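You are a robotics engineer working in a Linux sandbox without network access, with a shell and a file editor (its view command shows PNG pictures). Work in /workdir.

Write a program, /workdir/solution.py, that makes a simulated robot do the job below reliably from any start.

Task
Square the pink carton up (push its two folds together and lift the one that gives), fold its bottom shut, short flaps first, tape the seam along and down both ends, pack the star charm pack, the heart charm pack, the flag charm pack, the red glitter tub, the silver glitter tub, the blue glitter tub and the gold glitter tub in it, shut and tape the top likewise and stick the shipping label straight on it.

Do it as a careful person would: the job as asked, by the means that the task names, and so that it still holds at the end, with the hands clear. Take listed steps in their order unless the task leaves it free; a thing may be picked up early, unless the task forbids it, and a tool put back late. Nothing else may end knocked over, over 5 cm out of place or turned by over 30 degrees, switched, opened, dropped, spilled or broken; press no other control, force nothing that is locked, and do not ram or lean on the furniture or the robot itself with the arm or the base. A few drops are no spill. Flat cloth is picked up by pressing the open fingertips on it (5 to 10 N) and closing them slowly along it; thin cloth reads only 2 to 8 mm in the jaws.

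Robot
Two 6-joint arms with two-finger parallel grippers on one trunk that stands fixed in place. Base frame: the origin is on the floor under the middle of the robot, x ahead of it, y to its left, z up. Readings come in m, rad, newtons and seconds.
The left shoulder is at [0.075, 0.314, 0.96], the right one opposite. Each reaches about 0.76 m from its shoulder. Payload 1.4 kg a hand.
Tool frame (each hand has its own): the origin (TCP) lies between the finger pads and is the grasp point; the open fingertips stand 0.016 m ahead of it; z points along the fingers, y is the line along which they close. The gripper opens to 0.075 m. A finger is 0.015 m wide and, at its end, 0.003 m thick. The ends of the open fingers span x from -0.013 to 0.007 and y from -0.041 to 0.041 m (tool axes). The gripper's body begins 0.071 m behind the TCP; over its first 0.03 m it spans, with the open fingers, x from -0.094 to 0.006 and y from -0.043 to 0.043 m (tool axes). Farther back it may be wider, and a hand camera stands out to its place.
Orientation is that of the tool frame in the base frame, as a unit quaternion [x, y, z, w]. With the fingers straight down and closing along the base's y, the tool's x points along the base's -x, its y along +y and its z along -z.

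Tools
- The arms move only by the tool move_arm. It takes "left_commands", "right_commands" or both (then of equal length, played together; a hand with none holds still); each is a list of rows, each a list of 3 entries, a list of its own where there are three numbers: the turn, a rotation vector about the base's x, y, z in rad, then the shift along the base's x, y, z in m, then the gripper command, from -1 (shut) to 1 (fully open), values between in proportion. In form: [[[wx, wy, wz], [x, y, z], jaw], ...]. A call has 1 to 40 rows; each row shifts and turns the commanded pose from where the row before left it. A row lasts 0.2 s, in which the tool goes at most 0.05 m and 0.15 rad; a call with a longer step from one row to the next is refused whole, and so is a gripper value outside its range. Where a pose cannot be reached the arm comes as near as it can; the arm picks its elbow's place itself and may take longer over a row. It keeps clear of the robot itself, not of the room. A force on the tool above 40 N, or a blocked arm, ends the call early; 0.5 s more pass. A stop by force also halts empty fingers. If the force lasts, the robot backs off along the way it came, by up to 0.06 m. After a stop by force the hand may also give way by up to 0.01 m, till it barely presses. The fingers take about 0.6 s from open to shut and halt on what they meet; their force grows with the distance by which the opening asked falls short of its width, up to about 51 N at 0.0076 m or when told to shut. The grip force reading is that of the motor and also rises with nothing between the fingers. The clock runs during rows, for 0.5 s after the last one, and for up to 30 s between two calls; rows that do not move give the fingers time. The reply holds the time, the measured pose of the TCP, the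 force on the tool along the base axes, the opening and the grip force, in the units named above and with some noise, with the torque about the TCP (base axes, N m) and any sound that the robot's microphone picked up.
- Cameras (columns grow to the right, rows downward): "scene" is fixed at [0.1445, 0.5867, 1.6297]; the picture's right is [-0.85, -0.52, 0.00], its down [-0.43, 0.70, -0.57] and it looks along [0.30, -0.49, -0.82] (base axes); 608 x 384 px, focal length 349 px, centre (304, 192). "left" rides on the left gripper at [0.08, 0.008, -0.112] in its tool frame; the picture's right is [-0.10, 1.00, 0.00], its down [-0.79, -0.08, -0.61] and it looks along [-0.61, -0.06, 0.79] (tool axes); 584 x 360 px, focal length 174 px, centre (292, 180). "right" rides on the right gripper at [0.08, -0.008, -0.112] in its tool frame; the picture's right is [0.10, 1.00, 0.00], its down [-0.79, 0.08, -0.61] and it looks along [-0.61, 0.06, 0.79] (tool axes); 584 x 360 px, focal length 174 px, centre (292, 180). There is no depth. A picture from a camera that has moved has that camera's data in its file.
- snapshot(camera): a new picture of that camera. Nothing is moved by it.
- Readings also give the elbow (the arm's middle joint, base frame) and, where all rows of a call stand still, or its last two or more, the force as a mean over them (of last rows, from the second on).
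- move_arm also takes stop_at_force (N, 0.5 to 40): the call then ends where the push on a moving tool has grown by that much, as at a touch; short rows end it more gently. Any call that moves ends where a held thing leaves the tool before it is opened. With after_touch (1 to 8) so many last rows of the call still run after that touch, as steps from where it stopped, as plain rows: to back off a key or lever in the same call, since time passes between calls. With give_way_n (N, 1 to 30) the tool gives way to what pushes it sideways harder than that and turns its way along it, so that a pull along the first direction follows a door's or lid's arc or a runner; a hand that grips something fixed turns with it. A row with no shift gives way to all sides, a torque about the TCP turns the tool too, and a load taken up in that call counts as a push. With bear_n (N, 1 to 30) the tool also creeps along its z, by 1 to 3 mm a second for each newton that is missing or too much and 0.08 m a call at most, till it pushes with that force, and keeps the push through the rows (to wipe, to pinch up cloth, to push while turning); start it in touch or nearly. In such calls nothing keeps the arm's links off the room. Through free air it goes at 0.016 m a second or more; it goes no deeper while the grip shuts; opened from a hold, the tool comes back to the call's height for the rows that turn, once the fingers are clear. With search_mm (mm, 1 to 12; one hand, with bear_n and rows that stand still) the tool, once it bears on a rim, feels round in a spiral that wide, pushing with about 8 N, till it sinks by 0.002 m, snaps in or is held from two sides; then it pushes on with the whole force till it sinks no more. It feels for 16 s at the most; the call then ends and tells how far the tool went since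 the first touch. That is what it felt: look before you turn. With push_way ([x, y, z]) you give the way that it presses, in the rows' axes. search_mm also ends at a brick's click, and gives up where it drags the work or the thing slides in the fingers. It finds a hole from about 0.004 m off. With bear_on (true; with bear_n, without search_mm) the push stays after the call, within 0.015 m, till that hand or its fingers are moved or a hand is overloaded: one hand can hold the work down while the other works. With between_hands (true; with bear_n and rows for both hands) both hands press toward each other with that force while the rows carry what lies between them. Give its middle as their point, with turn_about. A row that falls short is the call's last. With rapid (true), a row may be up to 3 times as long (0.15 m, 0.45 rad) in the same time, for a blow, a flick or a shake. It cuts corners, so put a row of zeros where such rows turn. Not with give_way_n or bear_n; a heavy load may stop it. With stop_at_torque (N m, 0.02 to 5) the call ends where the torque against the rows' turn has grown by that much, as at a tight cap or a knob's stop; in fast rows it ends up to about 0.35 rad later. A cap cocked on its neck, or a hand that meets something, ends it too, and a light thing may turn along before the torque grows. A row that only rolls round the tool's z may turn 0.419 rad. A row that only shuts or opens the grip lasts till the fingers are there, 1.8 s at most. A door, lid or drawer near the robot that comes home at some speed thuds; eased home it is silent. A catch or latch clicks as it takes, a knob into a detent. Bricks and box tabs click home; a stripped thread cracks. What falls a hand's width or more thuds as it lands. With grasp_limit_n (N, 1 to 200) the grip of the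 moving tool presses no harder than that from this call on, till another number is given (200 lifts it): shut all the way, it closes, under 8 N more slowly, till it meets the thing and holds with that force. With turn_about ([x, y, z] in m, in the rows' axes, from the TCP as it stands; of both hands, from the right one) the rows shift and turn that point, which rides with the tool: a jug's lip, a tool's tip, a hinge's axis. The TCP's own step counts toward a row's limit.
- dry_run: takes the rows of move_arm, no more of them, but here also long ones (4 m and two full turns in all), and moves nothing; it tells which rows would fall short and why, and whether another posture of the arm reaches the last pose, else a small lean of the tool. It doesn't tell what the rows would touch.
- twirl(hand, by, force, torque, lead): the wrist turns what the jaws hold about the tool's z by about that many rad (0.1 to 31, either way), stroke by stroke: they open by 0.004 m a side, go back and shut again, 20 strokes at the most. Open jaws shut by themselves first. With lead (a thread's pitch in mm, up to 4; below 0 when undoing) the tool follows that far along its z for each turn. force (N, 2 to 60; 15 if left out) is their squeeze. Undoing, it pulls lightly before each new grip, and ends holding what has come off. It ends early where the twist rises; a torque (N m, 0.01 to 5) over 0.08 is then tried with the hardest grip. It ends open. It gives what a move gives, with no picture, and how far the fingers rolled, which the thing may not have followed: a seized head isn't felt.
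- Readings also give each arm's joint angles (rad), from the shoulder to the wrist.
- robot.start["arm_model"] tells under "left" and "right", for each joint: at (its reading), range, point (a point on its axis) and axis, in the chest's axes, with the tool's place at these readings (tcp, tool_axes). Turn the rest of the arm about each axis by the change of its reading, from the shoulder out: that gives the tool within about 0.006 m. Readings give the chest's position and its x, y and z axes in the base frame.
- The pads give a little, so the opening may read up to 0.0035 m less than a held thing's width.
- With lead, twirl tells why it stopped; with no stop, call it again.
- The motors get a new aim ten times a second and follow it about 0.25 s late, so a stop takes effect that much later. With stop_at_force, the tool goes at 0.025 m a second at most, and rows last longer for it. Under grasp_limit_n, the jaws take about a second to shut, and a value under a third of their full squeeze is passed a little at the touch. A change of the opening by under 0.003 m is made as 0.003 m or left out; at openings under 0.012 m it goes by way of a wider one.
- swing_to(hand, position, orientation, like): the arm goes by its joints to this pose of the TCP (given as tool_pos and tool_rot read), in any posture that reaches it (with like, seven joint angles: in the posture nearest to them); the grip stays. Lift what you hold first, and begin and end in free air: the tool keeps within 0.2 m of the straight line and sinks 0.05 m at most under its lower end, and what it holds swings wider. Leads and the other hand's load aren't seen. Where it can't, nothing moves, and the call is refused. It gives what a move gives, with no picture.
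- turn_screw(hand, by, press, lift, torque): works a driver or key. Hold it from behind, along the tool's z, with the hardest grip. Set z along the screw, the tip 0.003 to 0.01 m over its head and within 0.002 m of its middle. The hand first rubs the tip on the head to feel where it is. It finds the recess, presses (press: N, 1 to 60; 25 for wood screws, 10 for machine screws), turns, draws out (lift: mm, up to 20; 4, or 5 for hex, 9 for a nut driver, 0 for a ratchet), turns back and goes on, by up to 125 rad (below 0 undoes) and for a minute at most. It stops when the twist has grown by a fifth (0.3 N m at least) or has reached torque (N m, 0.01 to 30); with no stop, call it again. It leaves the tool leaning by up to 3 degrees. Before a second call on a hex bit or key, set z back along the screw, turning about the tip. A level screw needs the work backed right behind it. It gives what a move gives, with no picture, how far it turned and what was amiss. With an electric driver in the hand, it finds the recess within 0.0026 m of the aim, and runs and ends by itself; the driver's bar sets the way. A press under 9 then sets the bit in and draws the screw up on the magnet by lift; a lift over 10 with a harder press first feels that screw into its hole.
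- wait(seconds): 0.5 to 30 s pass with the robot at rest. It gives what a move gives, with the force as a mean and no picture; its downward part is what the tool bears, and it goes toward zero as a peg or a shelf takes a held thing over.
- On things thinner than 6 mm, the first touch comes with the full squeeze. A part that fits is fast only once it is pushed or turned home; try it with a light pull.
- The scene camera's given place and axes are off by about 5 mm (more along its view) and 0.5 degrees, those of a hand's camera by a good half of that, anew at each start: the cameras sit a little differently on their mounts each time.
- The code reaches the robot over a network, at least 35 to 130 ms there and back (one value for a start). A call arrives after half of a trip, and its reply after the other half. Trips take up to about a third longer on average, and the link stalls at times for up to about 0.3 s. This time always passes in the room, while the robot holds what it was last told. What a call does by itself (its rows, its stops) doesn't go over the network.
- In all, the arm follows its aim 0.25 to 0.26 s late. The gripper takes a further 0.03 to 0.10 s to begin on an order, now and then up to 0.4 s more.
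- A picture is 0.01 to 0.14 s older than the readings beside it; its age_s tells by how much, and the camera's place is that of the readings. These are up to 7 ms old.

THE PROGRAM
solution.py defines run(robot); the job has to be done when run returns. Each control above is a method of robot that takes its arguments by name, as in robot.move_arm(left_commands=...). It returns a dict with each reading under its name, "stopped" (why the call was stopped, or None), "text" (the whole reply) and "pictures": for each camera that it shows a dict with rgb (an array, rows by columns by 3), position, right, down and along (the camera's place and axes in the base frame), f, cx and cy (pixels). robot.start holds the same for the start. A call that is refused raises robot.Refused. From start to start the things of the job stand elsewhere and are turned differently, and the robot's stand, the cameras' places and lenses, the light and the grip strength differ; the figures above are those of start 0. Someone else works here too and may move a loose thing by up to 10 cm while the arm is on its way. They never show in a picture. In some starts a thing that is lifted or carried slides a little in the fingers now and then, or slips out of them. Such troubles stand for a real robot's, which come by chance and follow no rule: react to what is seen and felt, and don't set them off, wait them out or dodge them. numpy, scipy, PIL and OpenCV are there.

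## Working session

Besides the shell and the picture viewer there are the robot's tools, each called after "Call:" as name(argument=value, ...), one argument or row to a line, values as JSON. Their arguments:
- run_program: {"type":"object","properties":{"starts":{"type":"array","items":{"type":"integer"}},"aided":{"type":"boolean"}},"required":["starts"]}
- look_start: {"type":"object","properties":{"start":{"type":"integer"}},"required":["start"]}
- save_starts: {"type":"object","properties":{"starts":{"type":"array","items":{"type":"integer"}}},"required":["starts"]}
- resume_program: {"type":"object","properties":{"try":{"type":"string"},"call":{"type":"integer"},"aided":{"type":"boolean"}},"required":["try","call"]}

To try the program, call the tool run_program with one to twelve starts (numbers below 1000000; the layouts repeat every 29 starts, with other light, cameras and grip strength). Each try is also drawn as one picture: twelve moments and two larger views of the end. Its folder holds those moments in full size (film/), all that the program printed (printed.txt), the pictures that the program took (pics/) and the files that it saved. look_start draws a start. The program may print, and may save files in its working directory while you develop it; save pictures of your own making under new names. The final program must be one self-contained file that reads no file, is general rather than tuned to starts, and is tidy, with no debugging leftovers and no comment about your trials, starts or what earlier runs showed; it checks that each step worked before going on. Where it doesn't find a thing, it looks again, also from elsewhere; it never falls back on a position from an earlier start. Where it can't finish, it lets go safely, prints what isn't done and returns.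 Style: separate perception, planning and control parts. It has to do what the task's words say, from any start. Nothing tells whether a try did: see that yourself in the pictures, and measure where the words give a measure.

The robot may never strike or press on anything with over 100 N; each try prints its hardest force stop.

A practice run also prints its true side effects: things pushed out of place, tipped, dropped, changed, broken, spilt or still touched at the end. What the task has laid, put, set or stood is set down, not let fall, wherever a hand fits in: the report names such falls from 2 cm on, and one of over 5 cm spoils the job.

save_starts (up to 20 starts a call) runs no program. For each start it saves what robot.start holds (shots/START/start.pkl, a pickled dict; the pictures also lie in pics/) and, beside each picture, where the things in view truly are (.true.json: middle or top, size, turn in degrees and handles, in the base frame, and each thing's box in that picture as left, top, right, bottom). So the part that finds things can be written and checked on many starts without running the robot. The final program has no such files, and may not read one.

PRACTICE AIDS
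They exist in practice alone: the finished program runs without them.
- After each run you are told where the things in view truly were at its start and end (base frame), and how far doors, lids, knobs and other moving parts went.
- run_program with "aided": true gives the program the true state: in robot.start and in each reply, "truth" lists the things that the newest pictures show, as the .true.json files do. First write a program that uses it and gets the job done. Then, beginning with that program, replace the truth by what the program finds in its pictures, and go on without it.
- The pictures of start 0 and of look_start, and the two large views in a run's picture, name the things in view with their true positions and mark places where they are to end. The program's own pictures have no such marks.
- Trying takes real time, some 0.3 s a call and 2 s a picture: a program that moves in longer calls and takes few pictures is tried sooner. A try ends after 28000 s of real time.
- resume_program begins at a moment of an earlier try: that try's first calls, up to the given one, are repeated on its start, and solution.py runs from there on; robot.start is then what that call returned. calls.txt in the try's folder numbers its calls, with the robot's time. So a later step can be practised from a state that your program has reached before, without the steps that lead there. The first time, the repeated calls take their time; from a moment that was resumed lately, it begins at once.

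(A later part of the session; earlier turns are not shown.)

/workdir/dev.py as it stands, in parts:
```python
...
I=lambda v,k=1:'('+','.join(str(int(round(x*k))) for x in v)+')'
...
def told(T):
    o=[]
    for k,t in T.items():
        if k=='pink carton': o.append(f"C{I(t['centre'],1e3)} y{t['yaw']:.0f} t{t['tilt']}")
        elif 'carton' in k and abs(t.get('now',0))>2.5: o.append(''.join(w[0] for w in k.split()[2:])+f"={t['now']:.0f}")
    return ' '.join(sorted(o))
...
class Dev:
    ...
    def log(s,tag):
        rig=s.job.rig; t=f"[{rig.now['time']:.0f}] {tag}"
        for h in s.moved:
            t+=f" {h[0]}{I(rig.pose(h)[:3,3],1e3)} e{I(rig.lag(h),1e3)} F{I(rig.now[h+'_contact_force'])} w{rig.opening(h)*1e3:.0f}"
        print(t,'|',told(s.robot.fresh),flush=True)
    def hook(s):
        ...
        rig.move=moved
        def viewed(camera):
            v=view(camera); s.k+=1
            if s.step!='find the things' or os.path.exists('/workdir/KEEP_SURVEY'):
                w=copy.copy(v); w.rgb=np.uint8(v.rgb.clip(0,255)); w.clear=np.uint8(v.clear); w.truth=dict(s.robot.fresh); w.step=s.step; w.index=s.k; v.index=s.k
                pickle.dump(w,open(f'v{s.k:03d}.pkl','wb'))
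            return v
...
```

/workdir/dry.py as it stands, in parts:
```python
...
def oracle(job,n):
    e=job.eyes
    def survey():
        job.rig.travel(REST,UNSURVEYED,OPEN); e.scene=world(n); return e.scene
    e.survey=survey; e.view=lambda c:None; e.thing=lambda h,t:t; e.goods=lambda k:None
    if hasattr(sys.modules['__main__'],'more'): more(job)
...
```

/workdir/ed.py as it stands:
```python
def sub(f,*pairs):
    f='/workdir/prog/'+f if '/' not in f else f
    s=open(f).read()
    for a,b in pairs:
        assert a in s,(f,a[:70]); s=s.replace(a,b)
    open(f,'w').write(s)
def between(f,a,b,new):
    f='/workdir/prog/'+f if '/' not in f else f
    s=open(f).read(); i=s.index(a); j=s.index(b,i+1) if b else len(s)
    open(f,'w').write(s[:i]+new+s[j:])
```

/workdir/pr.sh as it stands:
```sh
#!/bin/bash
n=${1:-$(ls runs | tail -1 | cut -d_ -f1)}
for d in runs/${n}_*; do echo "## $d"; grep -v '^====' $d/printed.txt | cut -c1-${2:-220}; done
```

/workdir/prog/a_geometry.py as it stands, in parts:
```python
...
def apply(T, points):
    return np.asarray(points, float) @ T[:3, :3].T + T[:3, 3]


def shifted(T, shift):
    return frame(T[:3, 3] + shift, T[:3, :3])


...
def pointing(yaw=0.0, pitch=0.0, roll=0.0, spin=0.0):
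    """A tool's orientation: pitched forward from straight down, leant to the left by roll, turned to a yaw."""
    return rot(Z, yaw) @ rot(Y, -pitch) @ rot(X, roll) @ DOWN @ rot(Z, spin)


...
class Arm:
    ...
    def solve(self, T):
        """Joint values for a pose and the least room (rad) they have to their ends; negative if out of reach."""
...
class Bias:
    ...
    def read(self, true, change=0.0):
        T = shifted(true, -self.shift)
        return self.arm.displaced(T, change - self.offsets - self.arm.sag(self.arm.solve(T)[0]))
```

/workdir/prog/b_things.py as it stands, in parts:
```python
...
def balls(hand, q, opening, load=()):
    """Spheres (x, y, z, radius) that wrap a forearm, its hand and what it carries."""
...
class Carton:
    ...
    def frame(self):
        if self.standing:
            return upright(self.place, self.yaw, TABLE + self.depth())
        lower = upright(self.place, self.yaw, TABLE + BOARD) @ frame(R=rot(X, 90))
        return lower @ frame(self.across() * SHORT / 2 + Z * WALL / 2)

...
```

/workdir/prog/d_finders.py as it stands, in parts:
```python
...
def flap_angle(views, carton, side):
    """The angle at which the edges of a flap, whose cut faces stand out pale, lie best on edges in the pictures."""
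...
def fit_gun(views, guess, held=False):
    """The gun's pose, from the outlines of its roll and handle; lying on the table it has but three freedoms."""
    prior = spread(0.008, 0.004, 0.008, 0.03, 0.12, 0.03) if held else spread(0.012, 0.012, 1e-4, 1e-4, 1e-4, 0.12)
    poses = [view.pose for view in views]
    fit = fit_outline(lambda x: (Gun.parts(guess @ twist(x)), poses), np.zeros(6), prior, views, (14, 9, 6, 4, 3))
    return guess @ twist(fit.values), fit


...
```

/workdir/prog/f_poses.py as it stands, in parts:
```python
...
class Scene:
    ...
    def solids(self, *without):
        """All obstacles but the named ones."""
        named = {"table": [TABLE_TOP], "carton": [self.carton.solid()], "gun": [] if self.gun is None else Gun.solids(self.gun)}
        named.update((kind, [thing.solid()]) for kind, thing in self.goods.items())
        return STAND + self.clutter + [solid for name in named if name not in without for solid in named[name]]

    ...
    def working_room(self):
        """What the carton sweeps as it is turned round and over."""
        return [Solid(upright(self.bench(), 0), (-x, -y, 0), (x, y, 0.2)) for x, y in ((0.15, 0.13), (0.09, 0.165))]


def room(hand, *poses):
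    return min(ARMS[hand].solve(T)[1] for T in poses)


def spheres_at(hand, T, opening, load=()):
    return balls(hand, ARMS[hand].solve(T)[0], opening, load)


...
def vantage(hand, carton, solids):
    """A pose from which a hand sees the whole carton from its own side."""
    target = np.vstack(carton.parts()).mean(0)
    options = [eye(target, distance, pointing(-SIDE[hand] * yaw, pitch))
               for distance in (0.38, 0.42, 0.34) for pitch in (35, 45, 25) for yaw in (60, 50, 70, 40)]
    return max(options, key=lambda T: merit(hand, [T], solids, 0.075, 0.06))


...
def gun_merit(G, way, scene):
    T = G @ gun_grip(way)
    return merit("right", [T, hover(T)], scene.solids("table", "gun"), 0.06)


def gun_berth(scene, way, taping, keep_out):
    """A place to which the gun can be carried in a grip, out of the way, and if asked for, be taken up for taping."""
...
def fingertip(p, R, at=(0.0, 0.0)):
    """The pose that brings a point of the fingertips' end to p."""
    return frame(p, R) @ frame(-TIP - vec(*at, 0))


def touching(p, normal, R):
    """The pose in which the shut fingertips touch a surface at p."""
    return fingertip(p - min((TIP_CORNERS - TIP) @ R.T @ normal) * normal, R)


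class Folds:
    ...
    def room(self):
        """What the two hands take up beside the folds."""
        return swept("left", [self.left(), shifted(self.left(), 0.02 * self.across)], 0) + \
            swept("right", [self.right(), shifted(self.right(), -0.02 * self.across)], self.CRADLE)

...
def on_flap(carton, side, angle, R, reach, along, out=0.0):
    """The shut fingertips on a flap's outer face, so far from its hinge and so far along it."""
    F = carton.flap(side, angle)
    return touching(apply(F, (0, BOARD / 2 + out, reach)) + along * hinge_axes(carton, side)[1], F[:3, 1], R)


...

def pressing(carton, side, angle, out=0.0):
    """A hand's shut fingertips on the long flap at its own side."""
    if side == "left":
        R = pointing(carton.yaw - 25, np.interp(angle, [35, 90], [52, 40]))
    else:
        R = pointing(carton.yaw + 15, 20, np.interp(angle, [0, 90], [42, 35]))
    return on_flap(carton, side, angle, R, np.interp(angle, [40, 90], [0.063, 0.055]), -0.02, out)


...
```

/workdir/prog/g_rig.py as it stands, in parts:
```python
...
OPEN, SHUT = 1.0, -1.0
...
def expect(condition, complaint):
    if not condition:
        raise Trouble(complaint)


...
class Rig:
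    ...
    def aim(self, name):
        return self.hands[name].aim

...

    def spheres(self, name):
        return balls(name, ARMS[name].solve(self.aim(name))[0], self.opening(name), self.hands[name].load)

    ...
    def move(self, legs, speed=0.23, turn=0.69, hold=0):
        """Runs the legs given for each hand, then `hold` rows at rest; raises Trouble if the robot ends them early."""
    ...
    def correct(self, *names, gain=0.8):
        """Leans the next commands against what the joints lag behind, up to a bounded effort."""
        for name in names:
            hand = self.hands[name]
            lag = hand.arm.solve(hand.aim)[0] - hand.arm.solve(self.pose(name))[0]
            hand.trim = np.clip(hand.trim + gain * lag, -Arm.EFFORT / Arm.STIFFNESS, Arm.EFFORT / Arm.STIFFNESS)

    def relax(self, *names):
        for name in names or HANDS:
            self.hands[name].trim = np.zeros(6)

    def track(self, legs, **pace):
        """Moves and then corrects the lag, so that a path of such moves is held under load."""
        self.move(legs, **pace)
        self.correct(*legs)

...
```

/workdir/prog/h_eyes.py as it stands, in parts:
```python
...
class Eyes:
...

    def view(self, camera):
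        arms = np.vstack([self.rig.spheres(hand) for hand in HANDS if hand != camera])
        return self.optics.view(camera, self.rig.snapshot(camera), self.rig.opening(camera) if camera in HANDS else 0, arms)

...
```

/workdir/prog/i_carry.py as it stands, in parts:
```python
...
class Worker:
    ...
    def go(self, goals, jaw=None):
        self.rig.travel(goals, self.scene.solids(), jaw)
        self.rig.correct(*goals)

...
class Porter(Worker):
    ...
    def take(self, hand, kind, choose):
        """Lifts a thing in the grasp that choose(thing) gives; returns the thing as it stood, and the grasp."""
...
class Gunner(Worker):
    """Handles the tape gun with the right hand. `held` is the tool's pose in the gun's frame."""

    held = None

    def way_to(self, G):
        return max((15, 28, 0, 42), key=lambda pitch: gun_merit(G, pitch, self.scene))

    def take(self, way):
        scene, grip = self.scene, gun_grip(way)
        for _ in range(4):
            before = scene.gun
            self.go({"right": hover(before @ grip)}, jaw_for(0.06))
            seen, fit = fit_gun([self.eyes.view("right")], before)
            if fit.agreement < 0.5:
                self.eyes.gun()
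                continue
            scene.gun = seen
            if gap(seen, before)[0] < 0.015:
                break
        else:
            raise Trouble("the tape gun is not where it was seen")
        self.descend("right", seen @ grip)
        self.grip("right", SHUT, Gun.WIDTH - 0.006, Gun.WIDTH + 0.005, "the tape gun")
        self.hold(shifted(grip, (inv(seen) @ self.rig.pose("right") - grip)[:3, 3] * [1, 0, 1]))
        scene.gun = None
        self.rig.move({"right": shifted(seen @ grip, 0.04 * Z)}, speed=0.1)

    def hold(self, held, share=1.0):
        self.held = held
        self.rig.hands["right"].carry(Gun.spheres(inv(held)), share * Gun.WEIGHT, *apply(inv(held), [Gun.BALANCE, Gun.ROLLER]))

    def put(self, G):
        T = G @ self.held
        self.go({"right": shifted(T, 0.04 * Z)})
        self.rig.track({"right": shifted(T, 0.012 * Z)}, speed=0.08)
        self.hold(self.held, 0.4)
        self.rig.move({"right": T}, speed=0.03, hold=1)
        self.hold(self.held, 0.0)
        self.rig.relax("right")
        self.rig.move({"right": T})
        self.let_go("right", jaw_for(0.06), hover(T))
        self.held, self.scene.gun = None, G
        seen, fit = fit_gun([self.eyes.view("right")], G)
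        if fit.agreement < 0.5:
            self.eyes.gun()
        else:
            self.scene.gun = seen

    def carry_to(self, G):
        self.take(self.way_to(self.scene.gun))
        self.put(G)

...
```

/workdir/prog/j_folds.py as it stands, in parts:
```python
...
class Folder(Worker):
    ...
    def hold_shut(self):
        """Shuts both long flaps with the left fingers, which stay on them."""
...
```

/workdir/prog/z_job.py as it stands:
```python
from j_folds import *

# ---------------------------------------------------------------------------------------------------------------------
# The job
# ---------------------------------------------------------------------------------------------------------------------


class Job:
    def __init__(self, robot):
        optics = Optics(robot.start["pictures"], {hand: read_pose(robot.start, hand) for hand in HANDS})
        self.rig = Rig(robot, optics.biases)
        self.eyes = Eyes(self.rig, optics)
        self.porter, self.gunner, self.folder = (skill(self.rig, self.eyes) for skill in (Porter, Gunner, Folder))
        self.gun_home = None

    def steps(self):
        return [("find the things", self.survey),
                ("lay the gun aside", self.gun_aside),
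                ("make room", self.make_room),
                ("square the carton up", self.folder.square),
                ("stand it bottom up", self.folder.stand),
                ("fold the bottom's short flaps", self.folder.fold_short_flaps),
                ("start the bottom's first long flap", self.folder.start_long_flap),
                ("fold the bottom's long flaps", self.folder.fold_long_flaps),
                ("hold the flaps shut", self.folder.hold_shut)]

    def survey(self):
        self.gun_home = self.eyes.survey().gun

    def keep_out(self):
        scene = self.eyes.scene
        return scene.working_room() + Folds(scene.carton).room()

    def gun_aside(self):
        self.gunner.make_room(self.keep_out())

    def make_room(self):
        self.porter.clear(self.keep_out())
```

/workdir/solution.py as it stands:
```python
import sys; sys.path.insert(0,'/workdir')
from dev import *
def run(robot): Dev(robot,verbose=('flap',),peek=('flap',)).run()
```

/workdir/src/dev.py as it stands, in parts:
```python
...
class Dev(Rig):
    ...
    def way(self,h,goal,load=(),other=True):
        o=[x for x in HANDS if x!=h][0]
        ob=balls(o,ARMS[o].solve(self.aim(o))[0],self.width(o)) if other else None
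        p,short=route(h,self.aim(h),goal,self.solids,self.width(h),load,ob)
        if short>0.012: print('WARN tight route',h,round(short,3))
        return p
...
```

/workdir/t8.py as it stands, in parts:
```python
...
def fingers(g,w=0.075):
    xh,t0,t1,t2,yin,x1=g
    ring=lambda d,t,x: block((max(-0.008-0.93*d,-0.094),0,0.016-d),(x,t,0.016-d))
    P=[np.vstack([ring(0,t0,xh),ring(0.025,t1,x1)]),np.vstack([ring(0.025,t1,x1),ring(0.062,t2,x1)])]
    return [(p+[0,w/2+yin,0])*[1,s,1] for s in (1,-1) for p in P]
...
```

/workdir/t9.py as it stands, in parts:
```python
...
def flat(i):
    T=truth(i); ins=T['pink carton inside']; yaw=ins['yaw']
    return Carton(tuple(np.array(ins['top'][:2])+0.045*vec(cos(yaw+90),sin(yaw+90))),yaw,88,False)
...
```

```bash
cd /workdir
python3 - <<'EOF'
from ed import *
s=open('prog/f_poses.py').read()
s=s[:s.index('def pressing')]+'''def least_pitch(hand, pose, lowest, enough=0.22):
    """The least pitch, from the lowest on, at which a hand has room in pose(pitch)."""
    return next((pitch for pitch in np.arange(lowest, lowest + 24, 1.5) if room(hand, pose(pitch)) > enough), lowest + 24)


def pressing(carton, side, angle, out=0.0):
    """A hand's shut fingertips on the long flap at its own side."""
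    def pose(pitch):
        R = pointing(carton.yaw - 25, pitch) if side == "left" else pointing(carton.yaw + 15, pitch, np.interp(angle, [0, 90], [42, 35]))
        return on_flap(carton, side, angle, R, np.interp(angle, [40, 90], [0.063, 0.055]), -0.02, out)

    return pose(least_pitch(side, pose, np.interp(angle, [35, 90], [52, 40]) if side == "left" else 20))


def astride(carton, angle, height=0.0):
    """The left hand's pose and opening when its fingertips bear on both long flaps near their near ends."""
    span = SHORT + BOARD * (1 + cos(angle))
    opening = min(0.075, span - 2 * 0.057 * sin(angle))
    reach = min(FLAP, (span - opening) / 2 / sin(angle))

    def pose(pitch):
        return carton.frame() @ fingertip((-0.075, 0, reach * cos(angle) + BOARD / 2 + height), pointing(-8, pitch), (0.007, 0))

    return pose(least_pitch("left", pose, 37)), opening


def steadying(carton, height=0.0):
    """The left hand's shut fingertips on the shut end, beside the tape's way."""
    def pose(pitch):
        return carton.frame() @ touching(vec(-0.04, 0.055, BOARD / 2 + height), Z, pointing(-45, pitch, 0, -40))

    return pose(least_pitch("left", pose, 44))


class Seam:
    """The roller's way up the far wall, along the seam and down the near wall.

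    A station is (along, height, the gun's tilt, the slope of the surface), in the carton's frame.
    """

    END, TOP, TAIL = LONG / 2 + BOARD + 0.01, BOARD / 2 + 0.01, -0.052
    READY = (END + 0.045, 0.0, 74, 90)
    RISE = [(END, TAIL, 76, 90), (END, -0.028, 74, 90), (END, -0.006, 72, 90), (END - 0.003, TOP - 0.005, 71, 45),
            (END - 0.02, TOP, 70, 0), (0.07, TOP, 70, 0), (0.04, TOP, 68, 0)]
    RUN = [(0.0, TOP, 58, 0), (-0.04, TOP, 47, 0), (-0.075, TOP, 39, 0), (-0.104, TOP, 36, 0)]
    FALL = [(0.001 - END, TOP - 0.004, 36, -45), (-END, -0.008, 36, -85), (-END, -0.03, 38, -90), (-END, TAIL, 40, -90)]
    CUT = [(-END, TAIL - 0.002, tilt, -90) for tilt in (50, 58, 65, 72)]

    def __init__(self, carton):
        self.frame = carton.frame()

    def normal(self, station):
        return self.frame[:3, :3] @ vec(sin(station[3]), 0, cos(station[3]))

    def gun(self, station, out=0.0):
        G = self.frame @ frame((station[0], 0, station[1]), rot(Y, station[2]) @ rot(X, 90)) @ frame(-Gun.ROLLER)
        return shifted(G, out * self.normal(station))

    def feel(self, station, G):
        """Shifts the way to where the roller has met the surface; returns by how much."""
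        miss = (apply(G, Gun.ROLLER) - apply(self.gun(station), Gun.ROLLER)) @ self.normal(station)
        self.frame = shifted(self.frame, miss * self.normal(station))
        return miss
'''
open('prog/f_poses.py','w').write(s)
sub('prog/g_rig.py',('''    def spheres(self, name):
        return balls(name, ARMS[name].solve(self.aim(name))[0], self.opening(name), self.hands[name].load)''','''    def spheres(self, name, loaded=True):
        return spheres_at(name, self.aim(name), self.opening(name), self.hands[name].load if loaded else ())'''))
sub('prog/h_eyes.py',('''    def view(self, camera):
        arms = np.vstack([self.rig.spheres(hand) for hand in HANDS if hand != camera])''','''    def view(self, camera, hide_loads=True):
        arms = np.vstack([self.rig.spheres(hand, hide_loads) for hand in HANDS if hand != camera])'''))
sub('prog/i_carry.py',('''    def put(self, G):''','''    def take_for_taping(self, keep_out):
        """Takes the gun up the other way round, after turning it on the table if it doesn't lie handily for that."""
        scene = self.scene
        if gun_merit(scene.gun, "taping", scene) < 0.3:
            berth = gun_berth(scene, self.way_to(scene.gun), True, keep_out)
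            expect(berth is not None, "there is no room to turn the tape gun")
            self.carry_to(berth)
        self.berth = self.take("taping")

    def gauge(self):
        """Sees how the gun sits in the fingers."""
        T = self.rig.pose("right")
        expect(self.rig.opening("right") > Gun.WIDTH - 0.006, "the tape gun has slipped out")
        G, fit = fit_gun([self.eyes.view(camera, False) for camera in ("scene", *HANDS)], T @ inv(self.held), held=True)
        expect(fit.agreement > 0.4, "the tape gun is not seen in the hand")
        self.hold(inv(G) @ T)

    def put(self, G):'''),
('''        self.rig.move({"right": shifted(seen @ grip, 0.04 * Z)}, speed=0.1)
''','''        self.rig.move({"right": shifted(seen @ grip, 0.04 * Z)}, speed=0.1)
        return seen
'''),("    held = None\n","    held = berth = None\n"))
open('prog/k_tape.py','w').write('''from j_folds import *

# ---------------------------------------------------------------------------------------------------------------------
# Control: taping
# ---------------------------------------------------------------------------------------------------------------------


class Taper(Worker):
    """Tapes the seam of the end that is up: the right hand rolls the gun, the left one holds the carton."""

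    FORCE = 4.0

    def __init__(self, rig, eyes, gunner, folder):
        super().__init__(rig, eyes)
        self.gunner, self.folder = gunner, folder

    def roll(self, seam, stations):
        """Leads the roller through stations with an even force, following the surface where it is flat."""
        rig, held = self.rig, self.gunner.held
        for station in stations:
            rig.move({"right": (seam.gun(station) @ held, -self.FORCE * seam.normal(station))}, speed=0.05)
            if station[3] % 90 == 0:
                expect(abs(seam.feel(station, rig.pose("right") @ inv(held))) < 0.025, "the roller lost the carton")
                rig.hands["right"].aim = seam.gun(station) @ held
                rig.correct("right", gain=0.5)

    def tape(self):
        rig, scene, gunner = self.rig, self.scene, self.gunner
        self.go({"left": vantage("left", scene.carton, scene.solids())})
        gunner.take_for_taping(scene.working_room())
        self.go({"right": Seam(scene.carton).gun(Seam.READY) @ gunner.held})
        gunner.gauge()
        carton = self.eyes.carton(scene.carton, ["left"], lean=2)
        self.folder.hold_shut()
        seam, rig.heard = Seam(carton), ""
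        rig.track({"right": [seam.gun(Seam.READY) @ gunner.held, seam.gun(Seam.RISE[0], 0.015) @ gunner.held]}, speed=0.1)
        self.roll(seam, Seam.RISE[:1] + Seam.RISE)
        expect("rip" in rig.heard, "no tape came off the roll")
        rig.relax("left")
        rig.move({"left": [astride(carton, 90, 0.02)[0], (steadying(carton, 0.025), SHUT)]}, speed=0.12)
        rig.correct("left")
        rig.move({"left": [steadying(carton, 0.002), (steadying(carton), -13 * Z)]}, speed=0.05)
        self.roll(seam, Seam.RUN + Seam.FALL)
        rig.heard = ""
        for station in Seam.CUT:
            if "snap" not in rig.heard:
                self.roll(seam, [station])
                last = station
        rig.relax()
        rig.move({"right": seam.gun(last, 0.02) @ gunner.held}, speed=0.06)
        rig.move({"left": steadying(carton, 0.05), "right": shifted(seam.gun(last, 0.03), 0.09 * Z) @ gunner.held}, speed=0.12)
        expect("snap" in rig.heard, "the tape was not cut")
        gunner.put(gunner.berth)
        self.eyes.carton(scene.carton, lean=2, loose=HANDS)
''')
sub('prog/z_job.py',("from j_folds import *","from k_tape import *"),('("hold the flaps shut", self.folder.hold_shut)','("tape the bottom", self.taper.tape)'),
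("        self.gun_home = None\n","        self.taper = Taper(self.rig, self.eyes, self.gunner, self.folder)\n        self.gun_home = None\n"))
s=open('dev.py').read()
s=s.replace("def viewed(camera):\n            v=view(camera)","def viewed(camera,*a):\n            v=view(camera,*a)")
open('dev.py','w').write(s)
s=open('dry.py').read()
s=s.replace("e.view=lambda c:None","e.view=lambda *c:None")
s=s.replace("    e.survey=survey;","    z_job.Seam.feel=lambda *a:0\n    e.survey=survey;")
open('dry.py','w').write(s)
EOF
python3 dry.py -v -f "tape" 10 0 6;  python3 dry.py -f "long" 
```

```text
Traceback (most recent call last):
  File "/workdir/dry.py", line 4, in <module>
    from z_job import *
  File "/workdir/prog/z_job.py", line 1, in <module>
    from k_tape import *
  File "/workdir/prog/k_tape.py", line 1, in <module>
    from j_folds import *
  File "/workdir/prog/j_folds.py", line 1, in <module>
    from i_carry import *
  File "/workdir/prog/i_carry.py", line 1, in <module>
    from h_eyes import *
  File "/workdir/prog/h_eyes.py", line 1, in <module>
    from g_rig import *
  File "/workdir/prog/g_rig.py", line 1, in <module>
    from f_poses import *
  File "/workdir/prog/f_poses.py", line 335, in <module>
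    class Seam:
  File "/workdir/prog/f_poses.py", line 347, in Seam
    CUT = [(-END, TAIL - 0.002, tilt, -90) for tilt in (50, 58, 65, 72)]
             ^^^
NameError: name 'END' is not defined
Traceback (most recent call last):
  File "/workdir/dry.py", line 4, in <module>
    from z_job import *
  File "/workdir/prog/z_job.py", line 1, in <module>
    from k_tape import *
  File "/workdir/prog/k_tape.py", line 1, in <module>
    from j_folds import *
  File "/workdir/prog/j_folds.py", line 1, in <module>
    from i_carry import *
  File "/workdir/prog/i_carry.py", line 1, in <module>
    from h_eyes import *
  File "/workdir/prog/h_eyes.py", line 1, in <module>
    from g_rig import *
  File "/workdir/prog/g_rig.py", line 1, in <module>
    from f_poses import *
  File "/workdir/prog/f_poses.py", line 335, in <module>
    class Seam:
  File "/workdir/prog/f_poses.py", line 347, in Seam
    CUT = [(-END, TAIL - 0.002, tilt, -90) for tilt in (50, 58, 65, 72)]
             ^^^
NameError: name 'END' is not defined
```

```bash
cd /workdir && python3 - <<'EOF'
from ed import *
sub('prog/f_poses.py',("    CUT = [(-END, TAIL - 0.002, tilt, -90) for tilt in (50, 58, 65, 72)]\n",""))
sub('prog/k_tape.py',('''        for station in Seam.CUT:
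            if "snap" not in rig.heard:
                self.roll(seam, [station])
                last = station
''','''        for tilt in (50, 58, 65, 72):
            last = (-Seam.END, Seam.TAIL, tilt, -90)
            self.roll(seam, [last])
            if "snap" in rig.heard:
                break
'''))
EOF
python3 dry.py -v -f "tape" 10 0 6;  python3 dry.py -f "long" 
```

```text
10
t=292 cpu=9
   tape the bottom: room l 0.324@hold_shut:155, clutter 0.016@roll:21, things -0.030@descend:25, room r 0.417@tape:29, arms 0.020@roll:21
0
t=291 cpu=9
   tape the bottom: room l 0.315@tape:52, clutter 0.001@roll:21/r2, things -0.030@descend:25, room r 0.391@tape:29, arms 0.015@roll:21
6
t=314 cpu=9
   tape the bottom: room l 0.451@tape:52, clutter -0.006@roll:21/r1, things -0.030@descend:25, room r 0.380@tape:29, arms 0.015@roll:21
0
t=291 cpu=8
   tape the bottom: clutter 0.001@roll:21/r2, things -0.030@descend:25
1
t=298 cpu=8
   tape the bottom: things -0.030@descend:25
4
t=301 cpu=9
   tape the bottom: clutter -0.006@roll:21/r1, things -0.030@descend:25, arms 0.007@put:167
6
t=314 cpu=10
   tape the bottom: clutter -0.006@roll:21/r1, things -0.030@descend:25
7
t=320 cpu=11
   tape the bottom: clutter -0.006@roll:21/r1, things -0.030@descend:25
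8
t=298 cpu=8
   tape the bottom: things -0.030@descend:25
10
t=292 cpu=7
   tape the bottom: things -0.030@descend:25
14
t=298 cpu=7
   tape the bottom: things -0.030@descend:25
19
t=315 cpu=9
   tape the bottom: things -0.030@descend:25
20
t=297 cpu=8
   tape the bottom: things -0.030@descend:25
24
t=184 cpu=5
   TROUBLE tape the bottom: the right hand can't reach where it has to go ['tape:30', 'take_for_taping:154', 'carry_to:183']
28
t=296 cpu=9
   tape the bottom: clutter 0.001@roll:21/r2, things -0.030@descend:25
```

```bash
cd /workdir && sed -i "s/verbose=('flap',),peek=('flap',)/verbose=('tape',),peek=('tape',)/" solution.py && python3 - <<'EOF'
s=open('/workdir/dev.py').read()
s=s.replace("        print(t,'|',told(s.robot.fresh),flush=True)","        g=s.robot.fresh.get('blue tape gun'); H=s.job.gunner.held\n        if g and H is not None:\n            G=rig.pose('right')@inv(H); t+=f\" G{I(G[:3,3]-g['centre'],1e3)} R{I(apply(inv(s.job.eyes.scene.carton.frame())@G,Gun.ROLLER),1e3)}\"\n        print(t,'|',told(s.robot.fresh),flush=True)")
open('/workdir/dev.py','w').write(s)
EOF
```

```text
(no output)
```

Call:
resume_program(
  try="045_start10",
  call=293,
  aided=true,
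)

```text
start 10: the program ran to its end; ended at 391 s after 51 calls; force stops 0; side effects: parcel back bottom is still touched; parcel front bottom is still touched; parcel gun is still touched; picture: runs/046_start10/film.png
truly, at the start (base frame, m): pink carton middle [0.525, -0.135, 0.742], turned -90.0 degrees; star charm pack middle [0.608, 0.064, 0.753], turned 97.0 degrees; pink carton inside top [0.48, -0.135, 0.818], turned -90.0 degrees; heart charm pack middle [0.48, 0.141, 0.753], turned 152.0 degrees; flag charm pack middle [0.499, 0.049, 0.753], turned 60.0 degrees; red glitter tub middle [0.576, 0.169, 0.758], turned -143.0 degrees; silver glitter tub middle [0.391, 0.151, 0.758], turned -126.0 degrees; blue glitter tub middle [0.662, 0.222, 0.758], turned -32.0 degrees; gold glitter tub middle [0.388, 0.042, 0.758], turned 94.0 degrees; shipping label middle [0.673, 0.12, 0.815], turned -90.0 degrees; pink carton left bottom flap middle [0.44, -0.1, 0.748], turned to 0.0 degrees (shut 90.0, open 0.0); pink carton front bottom flap middle [0.436, -0.135, 0.742], turned to 0.0 degrees (shut 90.0, open 0.0); pink carton back bottom flap middle [0.436, -0.285, 0.751], turned to 0.0 degrees (shut 90.0, open 0.0); ball of twine middle [0.5, 0.35, 0.775], turned 40.0 degrees; pink carton left wall middle [0.525, -0.1, 0.748], turned to 2.0 degrees (shut 90.0, open 0.0); pink carton right bottom flap middle [0.44, -0.32, 0.744], turned to -0.0 degrees (shut 90.0, open 0.0)
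truly, at the end (base frame, m): pink carton middle [0.548, -0.069, 0.866], turned 149.0 degrees; pink carton inside top [0.509, -0.135, 0.911], turned 149.0 degrees; heart charm pack middle [0.483, 0.187, 0.753], turned 153.0 degrees; flag charm pack middle [0.409, 0.246, 0.753], turned 60.0 degrees; red glitter tub middle [0.576, 0.169, 0.758], turned -143.0 degrees; silver glitter tub middle [0.391, 0.151, 0.758], turned -126.0 degrees; blue glitter tub middle [0.662, 0.222, 0.758], turned -32.0 degrees; gold glitter tub middle [0.542, 0.245, 0.758], turned 154.0 degrees; shipping label middle [0.673, 0.12, 0.815], turned -90.0 degrees; pink carton right bottom flap middle [0.442, -0.097, 0.913], turned to 90.0 degrees (shut 90.0, open 0.0); pink carton right wall middle [0.41, -0.077, 0.866], turned to 87.6 degrees (shut 90.0, open 0.0); blue tape gun middle [0.531, -0.161, 1.081], turned -14.0 degrees; pink carton back bottom flap middle [0.484, -0.165, 0.917], turned to 90.3 degrees (shut 90.0, open 0.0); pink carton front bottom flap middle [0.529, -0.102, 0.917], turned to 89.8 degrees (shut 90.0, open 0.0); pink carton back wall middle [0.465, -0.198, 0.866], turned to 92.4 degrees (shut 90.0, open 0.0); pink carton left bottom flap middle [0.571, -0.17, 0.913], turned to 90.0 degrees (shut 90.0, open 0.0)
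truly, parts that move: pink carton left bottom flap turns from 90 (shut) to 0 (open) degrees: 0 at the start, 0 to 104.3 on the way, 90 at the end; pink carton front bottom flap turns from 90 (shut) to 0 (open) degrees: 0 at the start, -1.4 to 90.3 on the way, 89.8 at the end; pink carton back bottom flap turns from 90 (shut) to 0 (open) degrees: 0 at the start, -17.2 to 90.3 on the way, 90.3 at the end; pink carton left wall turns from 90 (shut) to 0 (open) degrees: 2 at the start, 2 to 89.3 on the way, 87.8 at the end; pink carton right bottom flap turns from 90 (shut) to 0 (open) degrees: -0 at the start, -0 to 111.2 on the way, 90 at the end; pink carton right wall turns from 90 (shut) to 0 (open) degrees: 87.4 at the start, 87.4 to 89.3 on the way, 87.6 at the end; pink carton back wall turns from 90 (shut) to 0 (open) degrees: 92.6 at the start, 90.7 to 92.6 on the way, 92.4 at the end; pink carton back top flap turns from 90 (shut) to 0 (open) degrees: 0.4 at the start, -0.7 to 0.7 on the way, 0.7 at the end
                                                                                                                                                                                                                                                                                                                                                                                                                                                                                                                                                                                                                                                                                                                                                                                                                                                                                                                                                                                                                                                                                                                                                                                                                                                                                                                                                                                                                        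                                                                                                                                                                                                                                                                                                                                                                                                                                                                                                                                                                                                                                                                                                                                                                                                                                                                                                                                                                                                                                                                                                                                                                          .
```

```bash
cd /workdir; ./pr.sh 046 200
```

```text
## runs/046_start10
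   gun [1] (429,-641,769) y25 d(1,-1,0)(0,0,-1) a0.54 n53 err(2,1,0) -1.0
[352] descend:23 r(380,-680,788) e(-3,1,0) F(-1,0,2) w60 | C(548,-75,866) y149 t90 bbf=44 fbf=52 lbf=89 rbf=88 rw=88
[354] descend:24 r(386,-680,769) e(0,-1,1) F(-1,0,4) w60 | C(548,-75,866) y149 t90 bbf=44 fbf=52 lbf=89 rbf=88 rw=88
[355] descend:25 r(387,-681,764) e(0,-1,1) F(-2,-2,4) w60 | C(548,-75,866) y149 t90 bbf=44 fbf=52 lbf=89 rbf=88 rw=88
[357] grip:28 r(388,-680,763) e(2,0,0) F(0,-6,4) w22 | C(548,-75,866) y149 t90 bbf=44 fbf=52 lbf=89 rbf=88 rw=88
[358] take:141 r(388,-684,792) e(1,-4,-11) F(1,-1,-6) w22 G(-2,-2,0) R(326,-385,-122) | C(548,-75,866) y149 t90 bbf=44 fbf=52 lbf=89 rbf=88 rw=88
   gun [2, 3, 4] (651,-232,1066) y-69 d(2,0,2)(0,-10,-1) a0.66 n71 err(1,3,-2) -27.2
   carton [5, 6] (505,-140) y-32 l1 f(54,43,88,87) a0.87 n157 err(-1,-1,1) -1.0 | C(548,-75,866) y149 t90 bbf=44 bw=92 fbf=52 lbf=89 lw=88 rbf=88 rw=88
[372] hold_shut:156 l(436,-96,983) e(-2,2,-5) F(6,-7,2) w75 G(1,3,-3) R(157,-26,-2) | C(548,-75,866) y149 t90 bbf=44 bw=92 fbf=52 lbf=89 rbf=88 rw=88
[374] hold_shut:159 l(439,-98,968) e(1,0,-1) F(-3,2,0) w63 G(1,3,-3) R(157,-27,-3) | C(548,-75,866) y149 t90 bbf=54 bw=92 fbf=55 lbf=89 rbf=89 rw=88
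[375] hold_shut:159 l(439,-100,959) e(1,-2,1) F(1,-3,6) w50 G(1,3,-3) R(157,-27,-3) | C(550,-72,866) y148 t90 bbf=63 bw=92 fbf=68 lbf=89 rbf=89 rw=88
[376] hold_shut:159 l(439,-99,946) e(1,-1,-1) F(2,-4,8) w41 G(1,3,-2) R(157,-27,-3) | C(550,-73,866) y148 t90 bbf=79 bw=92 fbf=80 lbf=89 rbf=89 rw=88
[377] hold_shut:159 l(439,-99,936) e(1,-1,1) F(2,-1,10) w38 G(1,3,-2) R(157,-27,-3) | C(550,-73,866) y148 t90 bbf=90 bw=92 fbf=89 lbf=90 rbf=90 rw=88
[379] tape:36 r(610,-210,1056) e(0,-3,-12) F(8,-1,-3) w22 G(-2,4,-3) R(134,-9,-65) | C(550,-73,866) y148 t90 bbf=90 bw=92 fbf=89 lbf=90 rbf=90 rw=88
[380] roll:21 r(597,-197,1068) e(0,2,0) F(9,-4,-3) w22 G(2,3,0) R(123,3,-52) | C(549,-70,866) y149 t90 bbf=90 bw=92 fbf=90 lbf=90 rbf=90 rw=88
[382] roll:21 r(597,-197,1069) e(0,2,1) F(10,-1,-3) w22 G(3,3,0) R(123,4,-51) | C(549,-70,867) y149 t90 bbf=90 bw=92 fbf=90 lbf=90 rbf=90 rw=88
[383] roll:21 r(593,-192,1094) e(2,2,3) F(4,-2,-6) w22 G(3,3,0) R(123,6,-26) | C(549,-70,867) y149 t90 bbf=90 bw=92 fbf=90 lbf=90 rbf=90 rw=88
[384] roll:21 r(585,-189,1115) e(0,2,2) F(4,-2,-8) w22 G(3,3,0) R(121,5,-4) | C(548,-69,867) y149 t90 bbf=90 bw=92 fbf=90 lbf=90 rbf=90 rw=88
[386] roll:21 r(577,-184,1124) e(-1,3,-1) F(2,-1,-5) w22 G(3,4,0) R(115,2,6) | C(548,-69,866) y149 t90 bbf=90 bw=92 fbf=90 lbf=90 rbf=90 rw=88
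[387] roll:21 r(560,-177,1126) e(-1,-1,-4) F(6,0,1) w22 G(2,4,-1) R(102,-4,8) | C(548,-69,866) y149 t90 bbf=90 bw=92 fbf=90 lbf=90 rbf=90 rw=88
[389] roll:21 r(532,-158,1125) e(1,0,-1) F(5,-1,2) w22 G(2,4,-2) R(73,-1,8) | C(548,-69,866) y149 t90 bbf=90 bw=92 fbf=90 lbf=90 rbf=90 rw=88
[390] roll:21 r(500,-138,1124) e(0,0,-1) F(4,0,2) w22 G(2,4,-2) R(39,1,8) | C(548,-69,866) y149 t90 bbf=90 bw=92 fbf=90 lbf=90 rbf=90 rw=88
TROUBLE tape the bottom : no tape came off the roll @ ['tape:38', 'expect:18']
C(548,-69,866) y149 t90 bbf=90 bw=92 fbf=90 lbf=90 rbf=90 rw=88
                                                                                                                                                                                                        
```

```bash
cd /workdir && ls runs/046_start10 runs/046_start10/film runs/046_start10/pics | tr '\n' ' ' | cut -c1-1500; echo; tail -12 runs/046_start10/calls.txt | cut -c1-200; grep -h "heard" runs/033*/printed.txt | head -5
```

```text
runs/046_start10: calls.txt film film.png fit005.pkl pics printed.txt solution.py v001.pkl v002.pkl v003.pkl v004.pkl v005.pkl v006.pkl  runs/046_start10/film: 00_277s.png 01_309s.png 02_353s.png 03_355s.png 04_368s.png 05_373s.png 06_376s.png 07_379s.png 08_383s.png 09_386s.png 10_390s.png 11_391s.png  runs/046_start10/pics: 336_right.json 336_right.png 338_scene.json 338_scene.png 340_scene.json 340_scene.png 342_scene.json 342_scene.png 344_scene.json 344_scene.png 346_scene.json 346_scene.png 349_scene.json 349_scene.png 350_left.json 350_left.png 351_right.json 351_right.png 353_scene.json 353_scene.png 354_left.json 354_left.png 357_scene.json 357_scene.png 359_scene.json 359_scene.png 361_scene.json 361_scene.png 363_scene.json 363_scene.png 365_scene.json 365_scene.png 367_scene.json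 367_scene.png 369_scene.json 369_scene.png 371_scene.json 371_scene.png 373_scene.json 373_scene.png 375_scene.json 375_scene.png 377_scene.json 377_scene.png 379_scene.json 379_scene.png 381_scene.json 381_scene.png 383_scene.json 383_scene.png 384_scene.json 384_scene.png 

333 383.0 s snapshot
334 384.3 s move_arm
335 384.5 s snapshot
336 385.5 s move_arm
337 385.7 s snapshot
338 386.9 s move_arm
339 387.1 s snapshot
340 388.6 s move_arm
341 388.7 s snapshot
342 390.2 s move_arm
343 390.4 s snapshot
344 390.5 s snapshot
     {'heard': 'rip'}
     {'heard': 'rip'}
     {'heard': 'rip'}
     {'heard': 'rip'}
     {'heard': 'rip, rip'}
```

View /workdir/runs/046_start10/film.png

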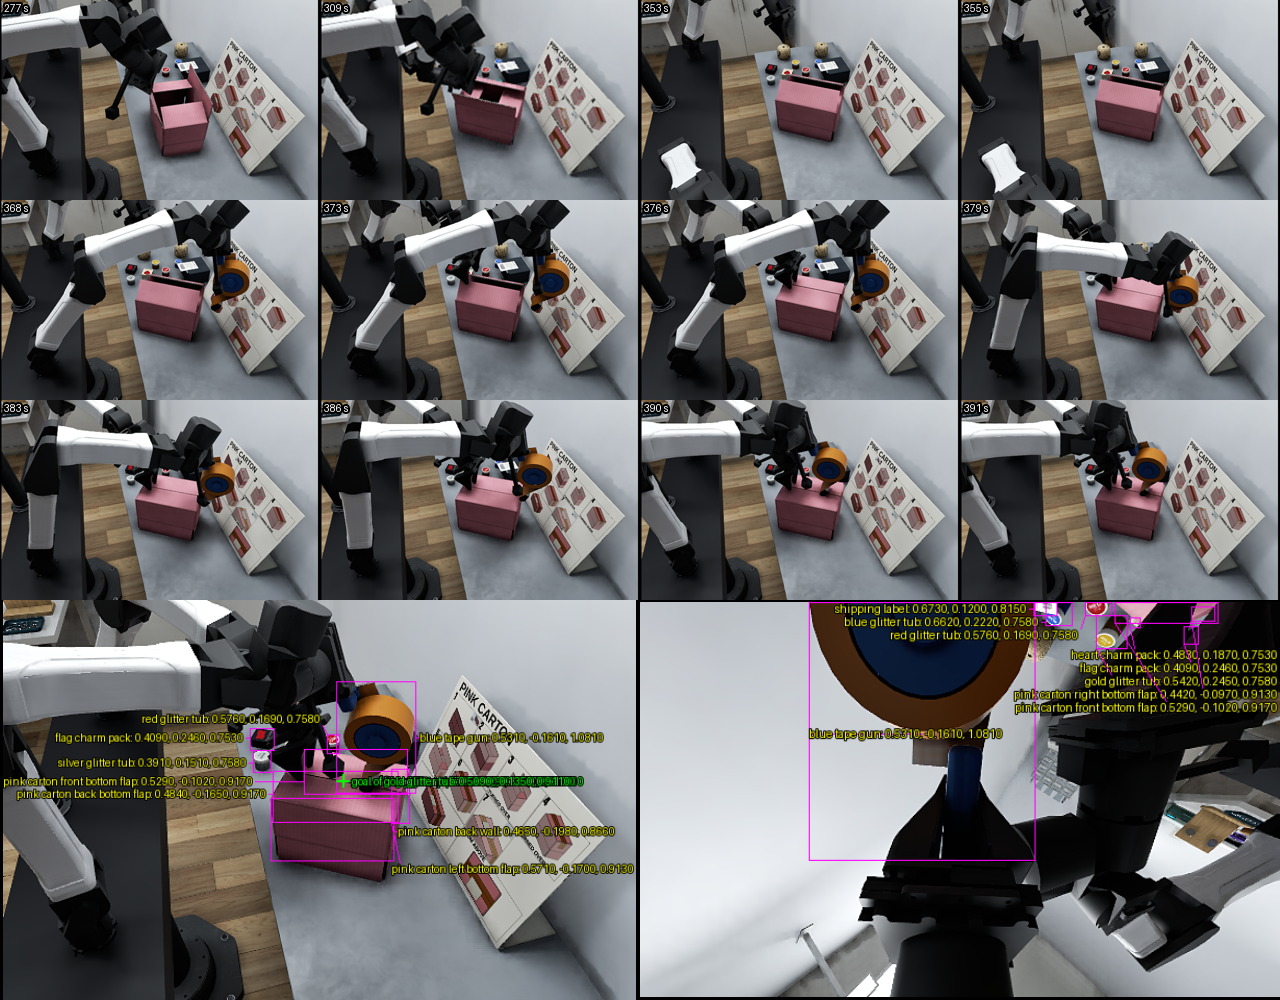

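```bash
cd /workdir && python3 - <<'EOF'
import cv2,numpy as np,glob
d='runs/046_start10/'
ims=[]
for f in ('film/08_383s.png','film/11_391s.png'):
    im=cv2.imread(d+f); print(im.shape); h,w=im.shape[:2]
    ims.append(cv2.resize(im[int(.12*h):int(.75*h),int(.4*w):int(.75*w)],(480,540),interpolation=cv2.INTER_CUBIC))
im=cv2.imread(d+'pics/384_scene.png'); ims.append(cv2.resize(im[::-1,::-1][60:260,130:308],(480,540),interpolation=cv2.INTER_CUBIC))
a=np.hstack(ims)
b=np.hstack([cv2.resize(cv2.imread(d+'pics/350_left.png')[::-1,::-1],(720,444)),cv2.resize(cv2.imread(d+'pics/351_right.png')[::-1,::-1],(720,444))])
cv2.imwrite('v/a.png',np.vstack([a,b]))
EOF
```

```text
(400, 640, 3)
(400, 640, 3)
```

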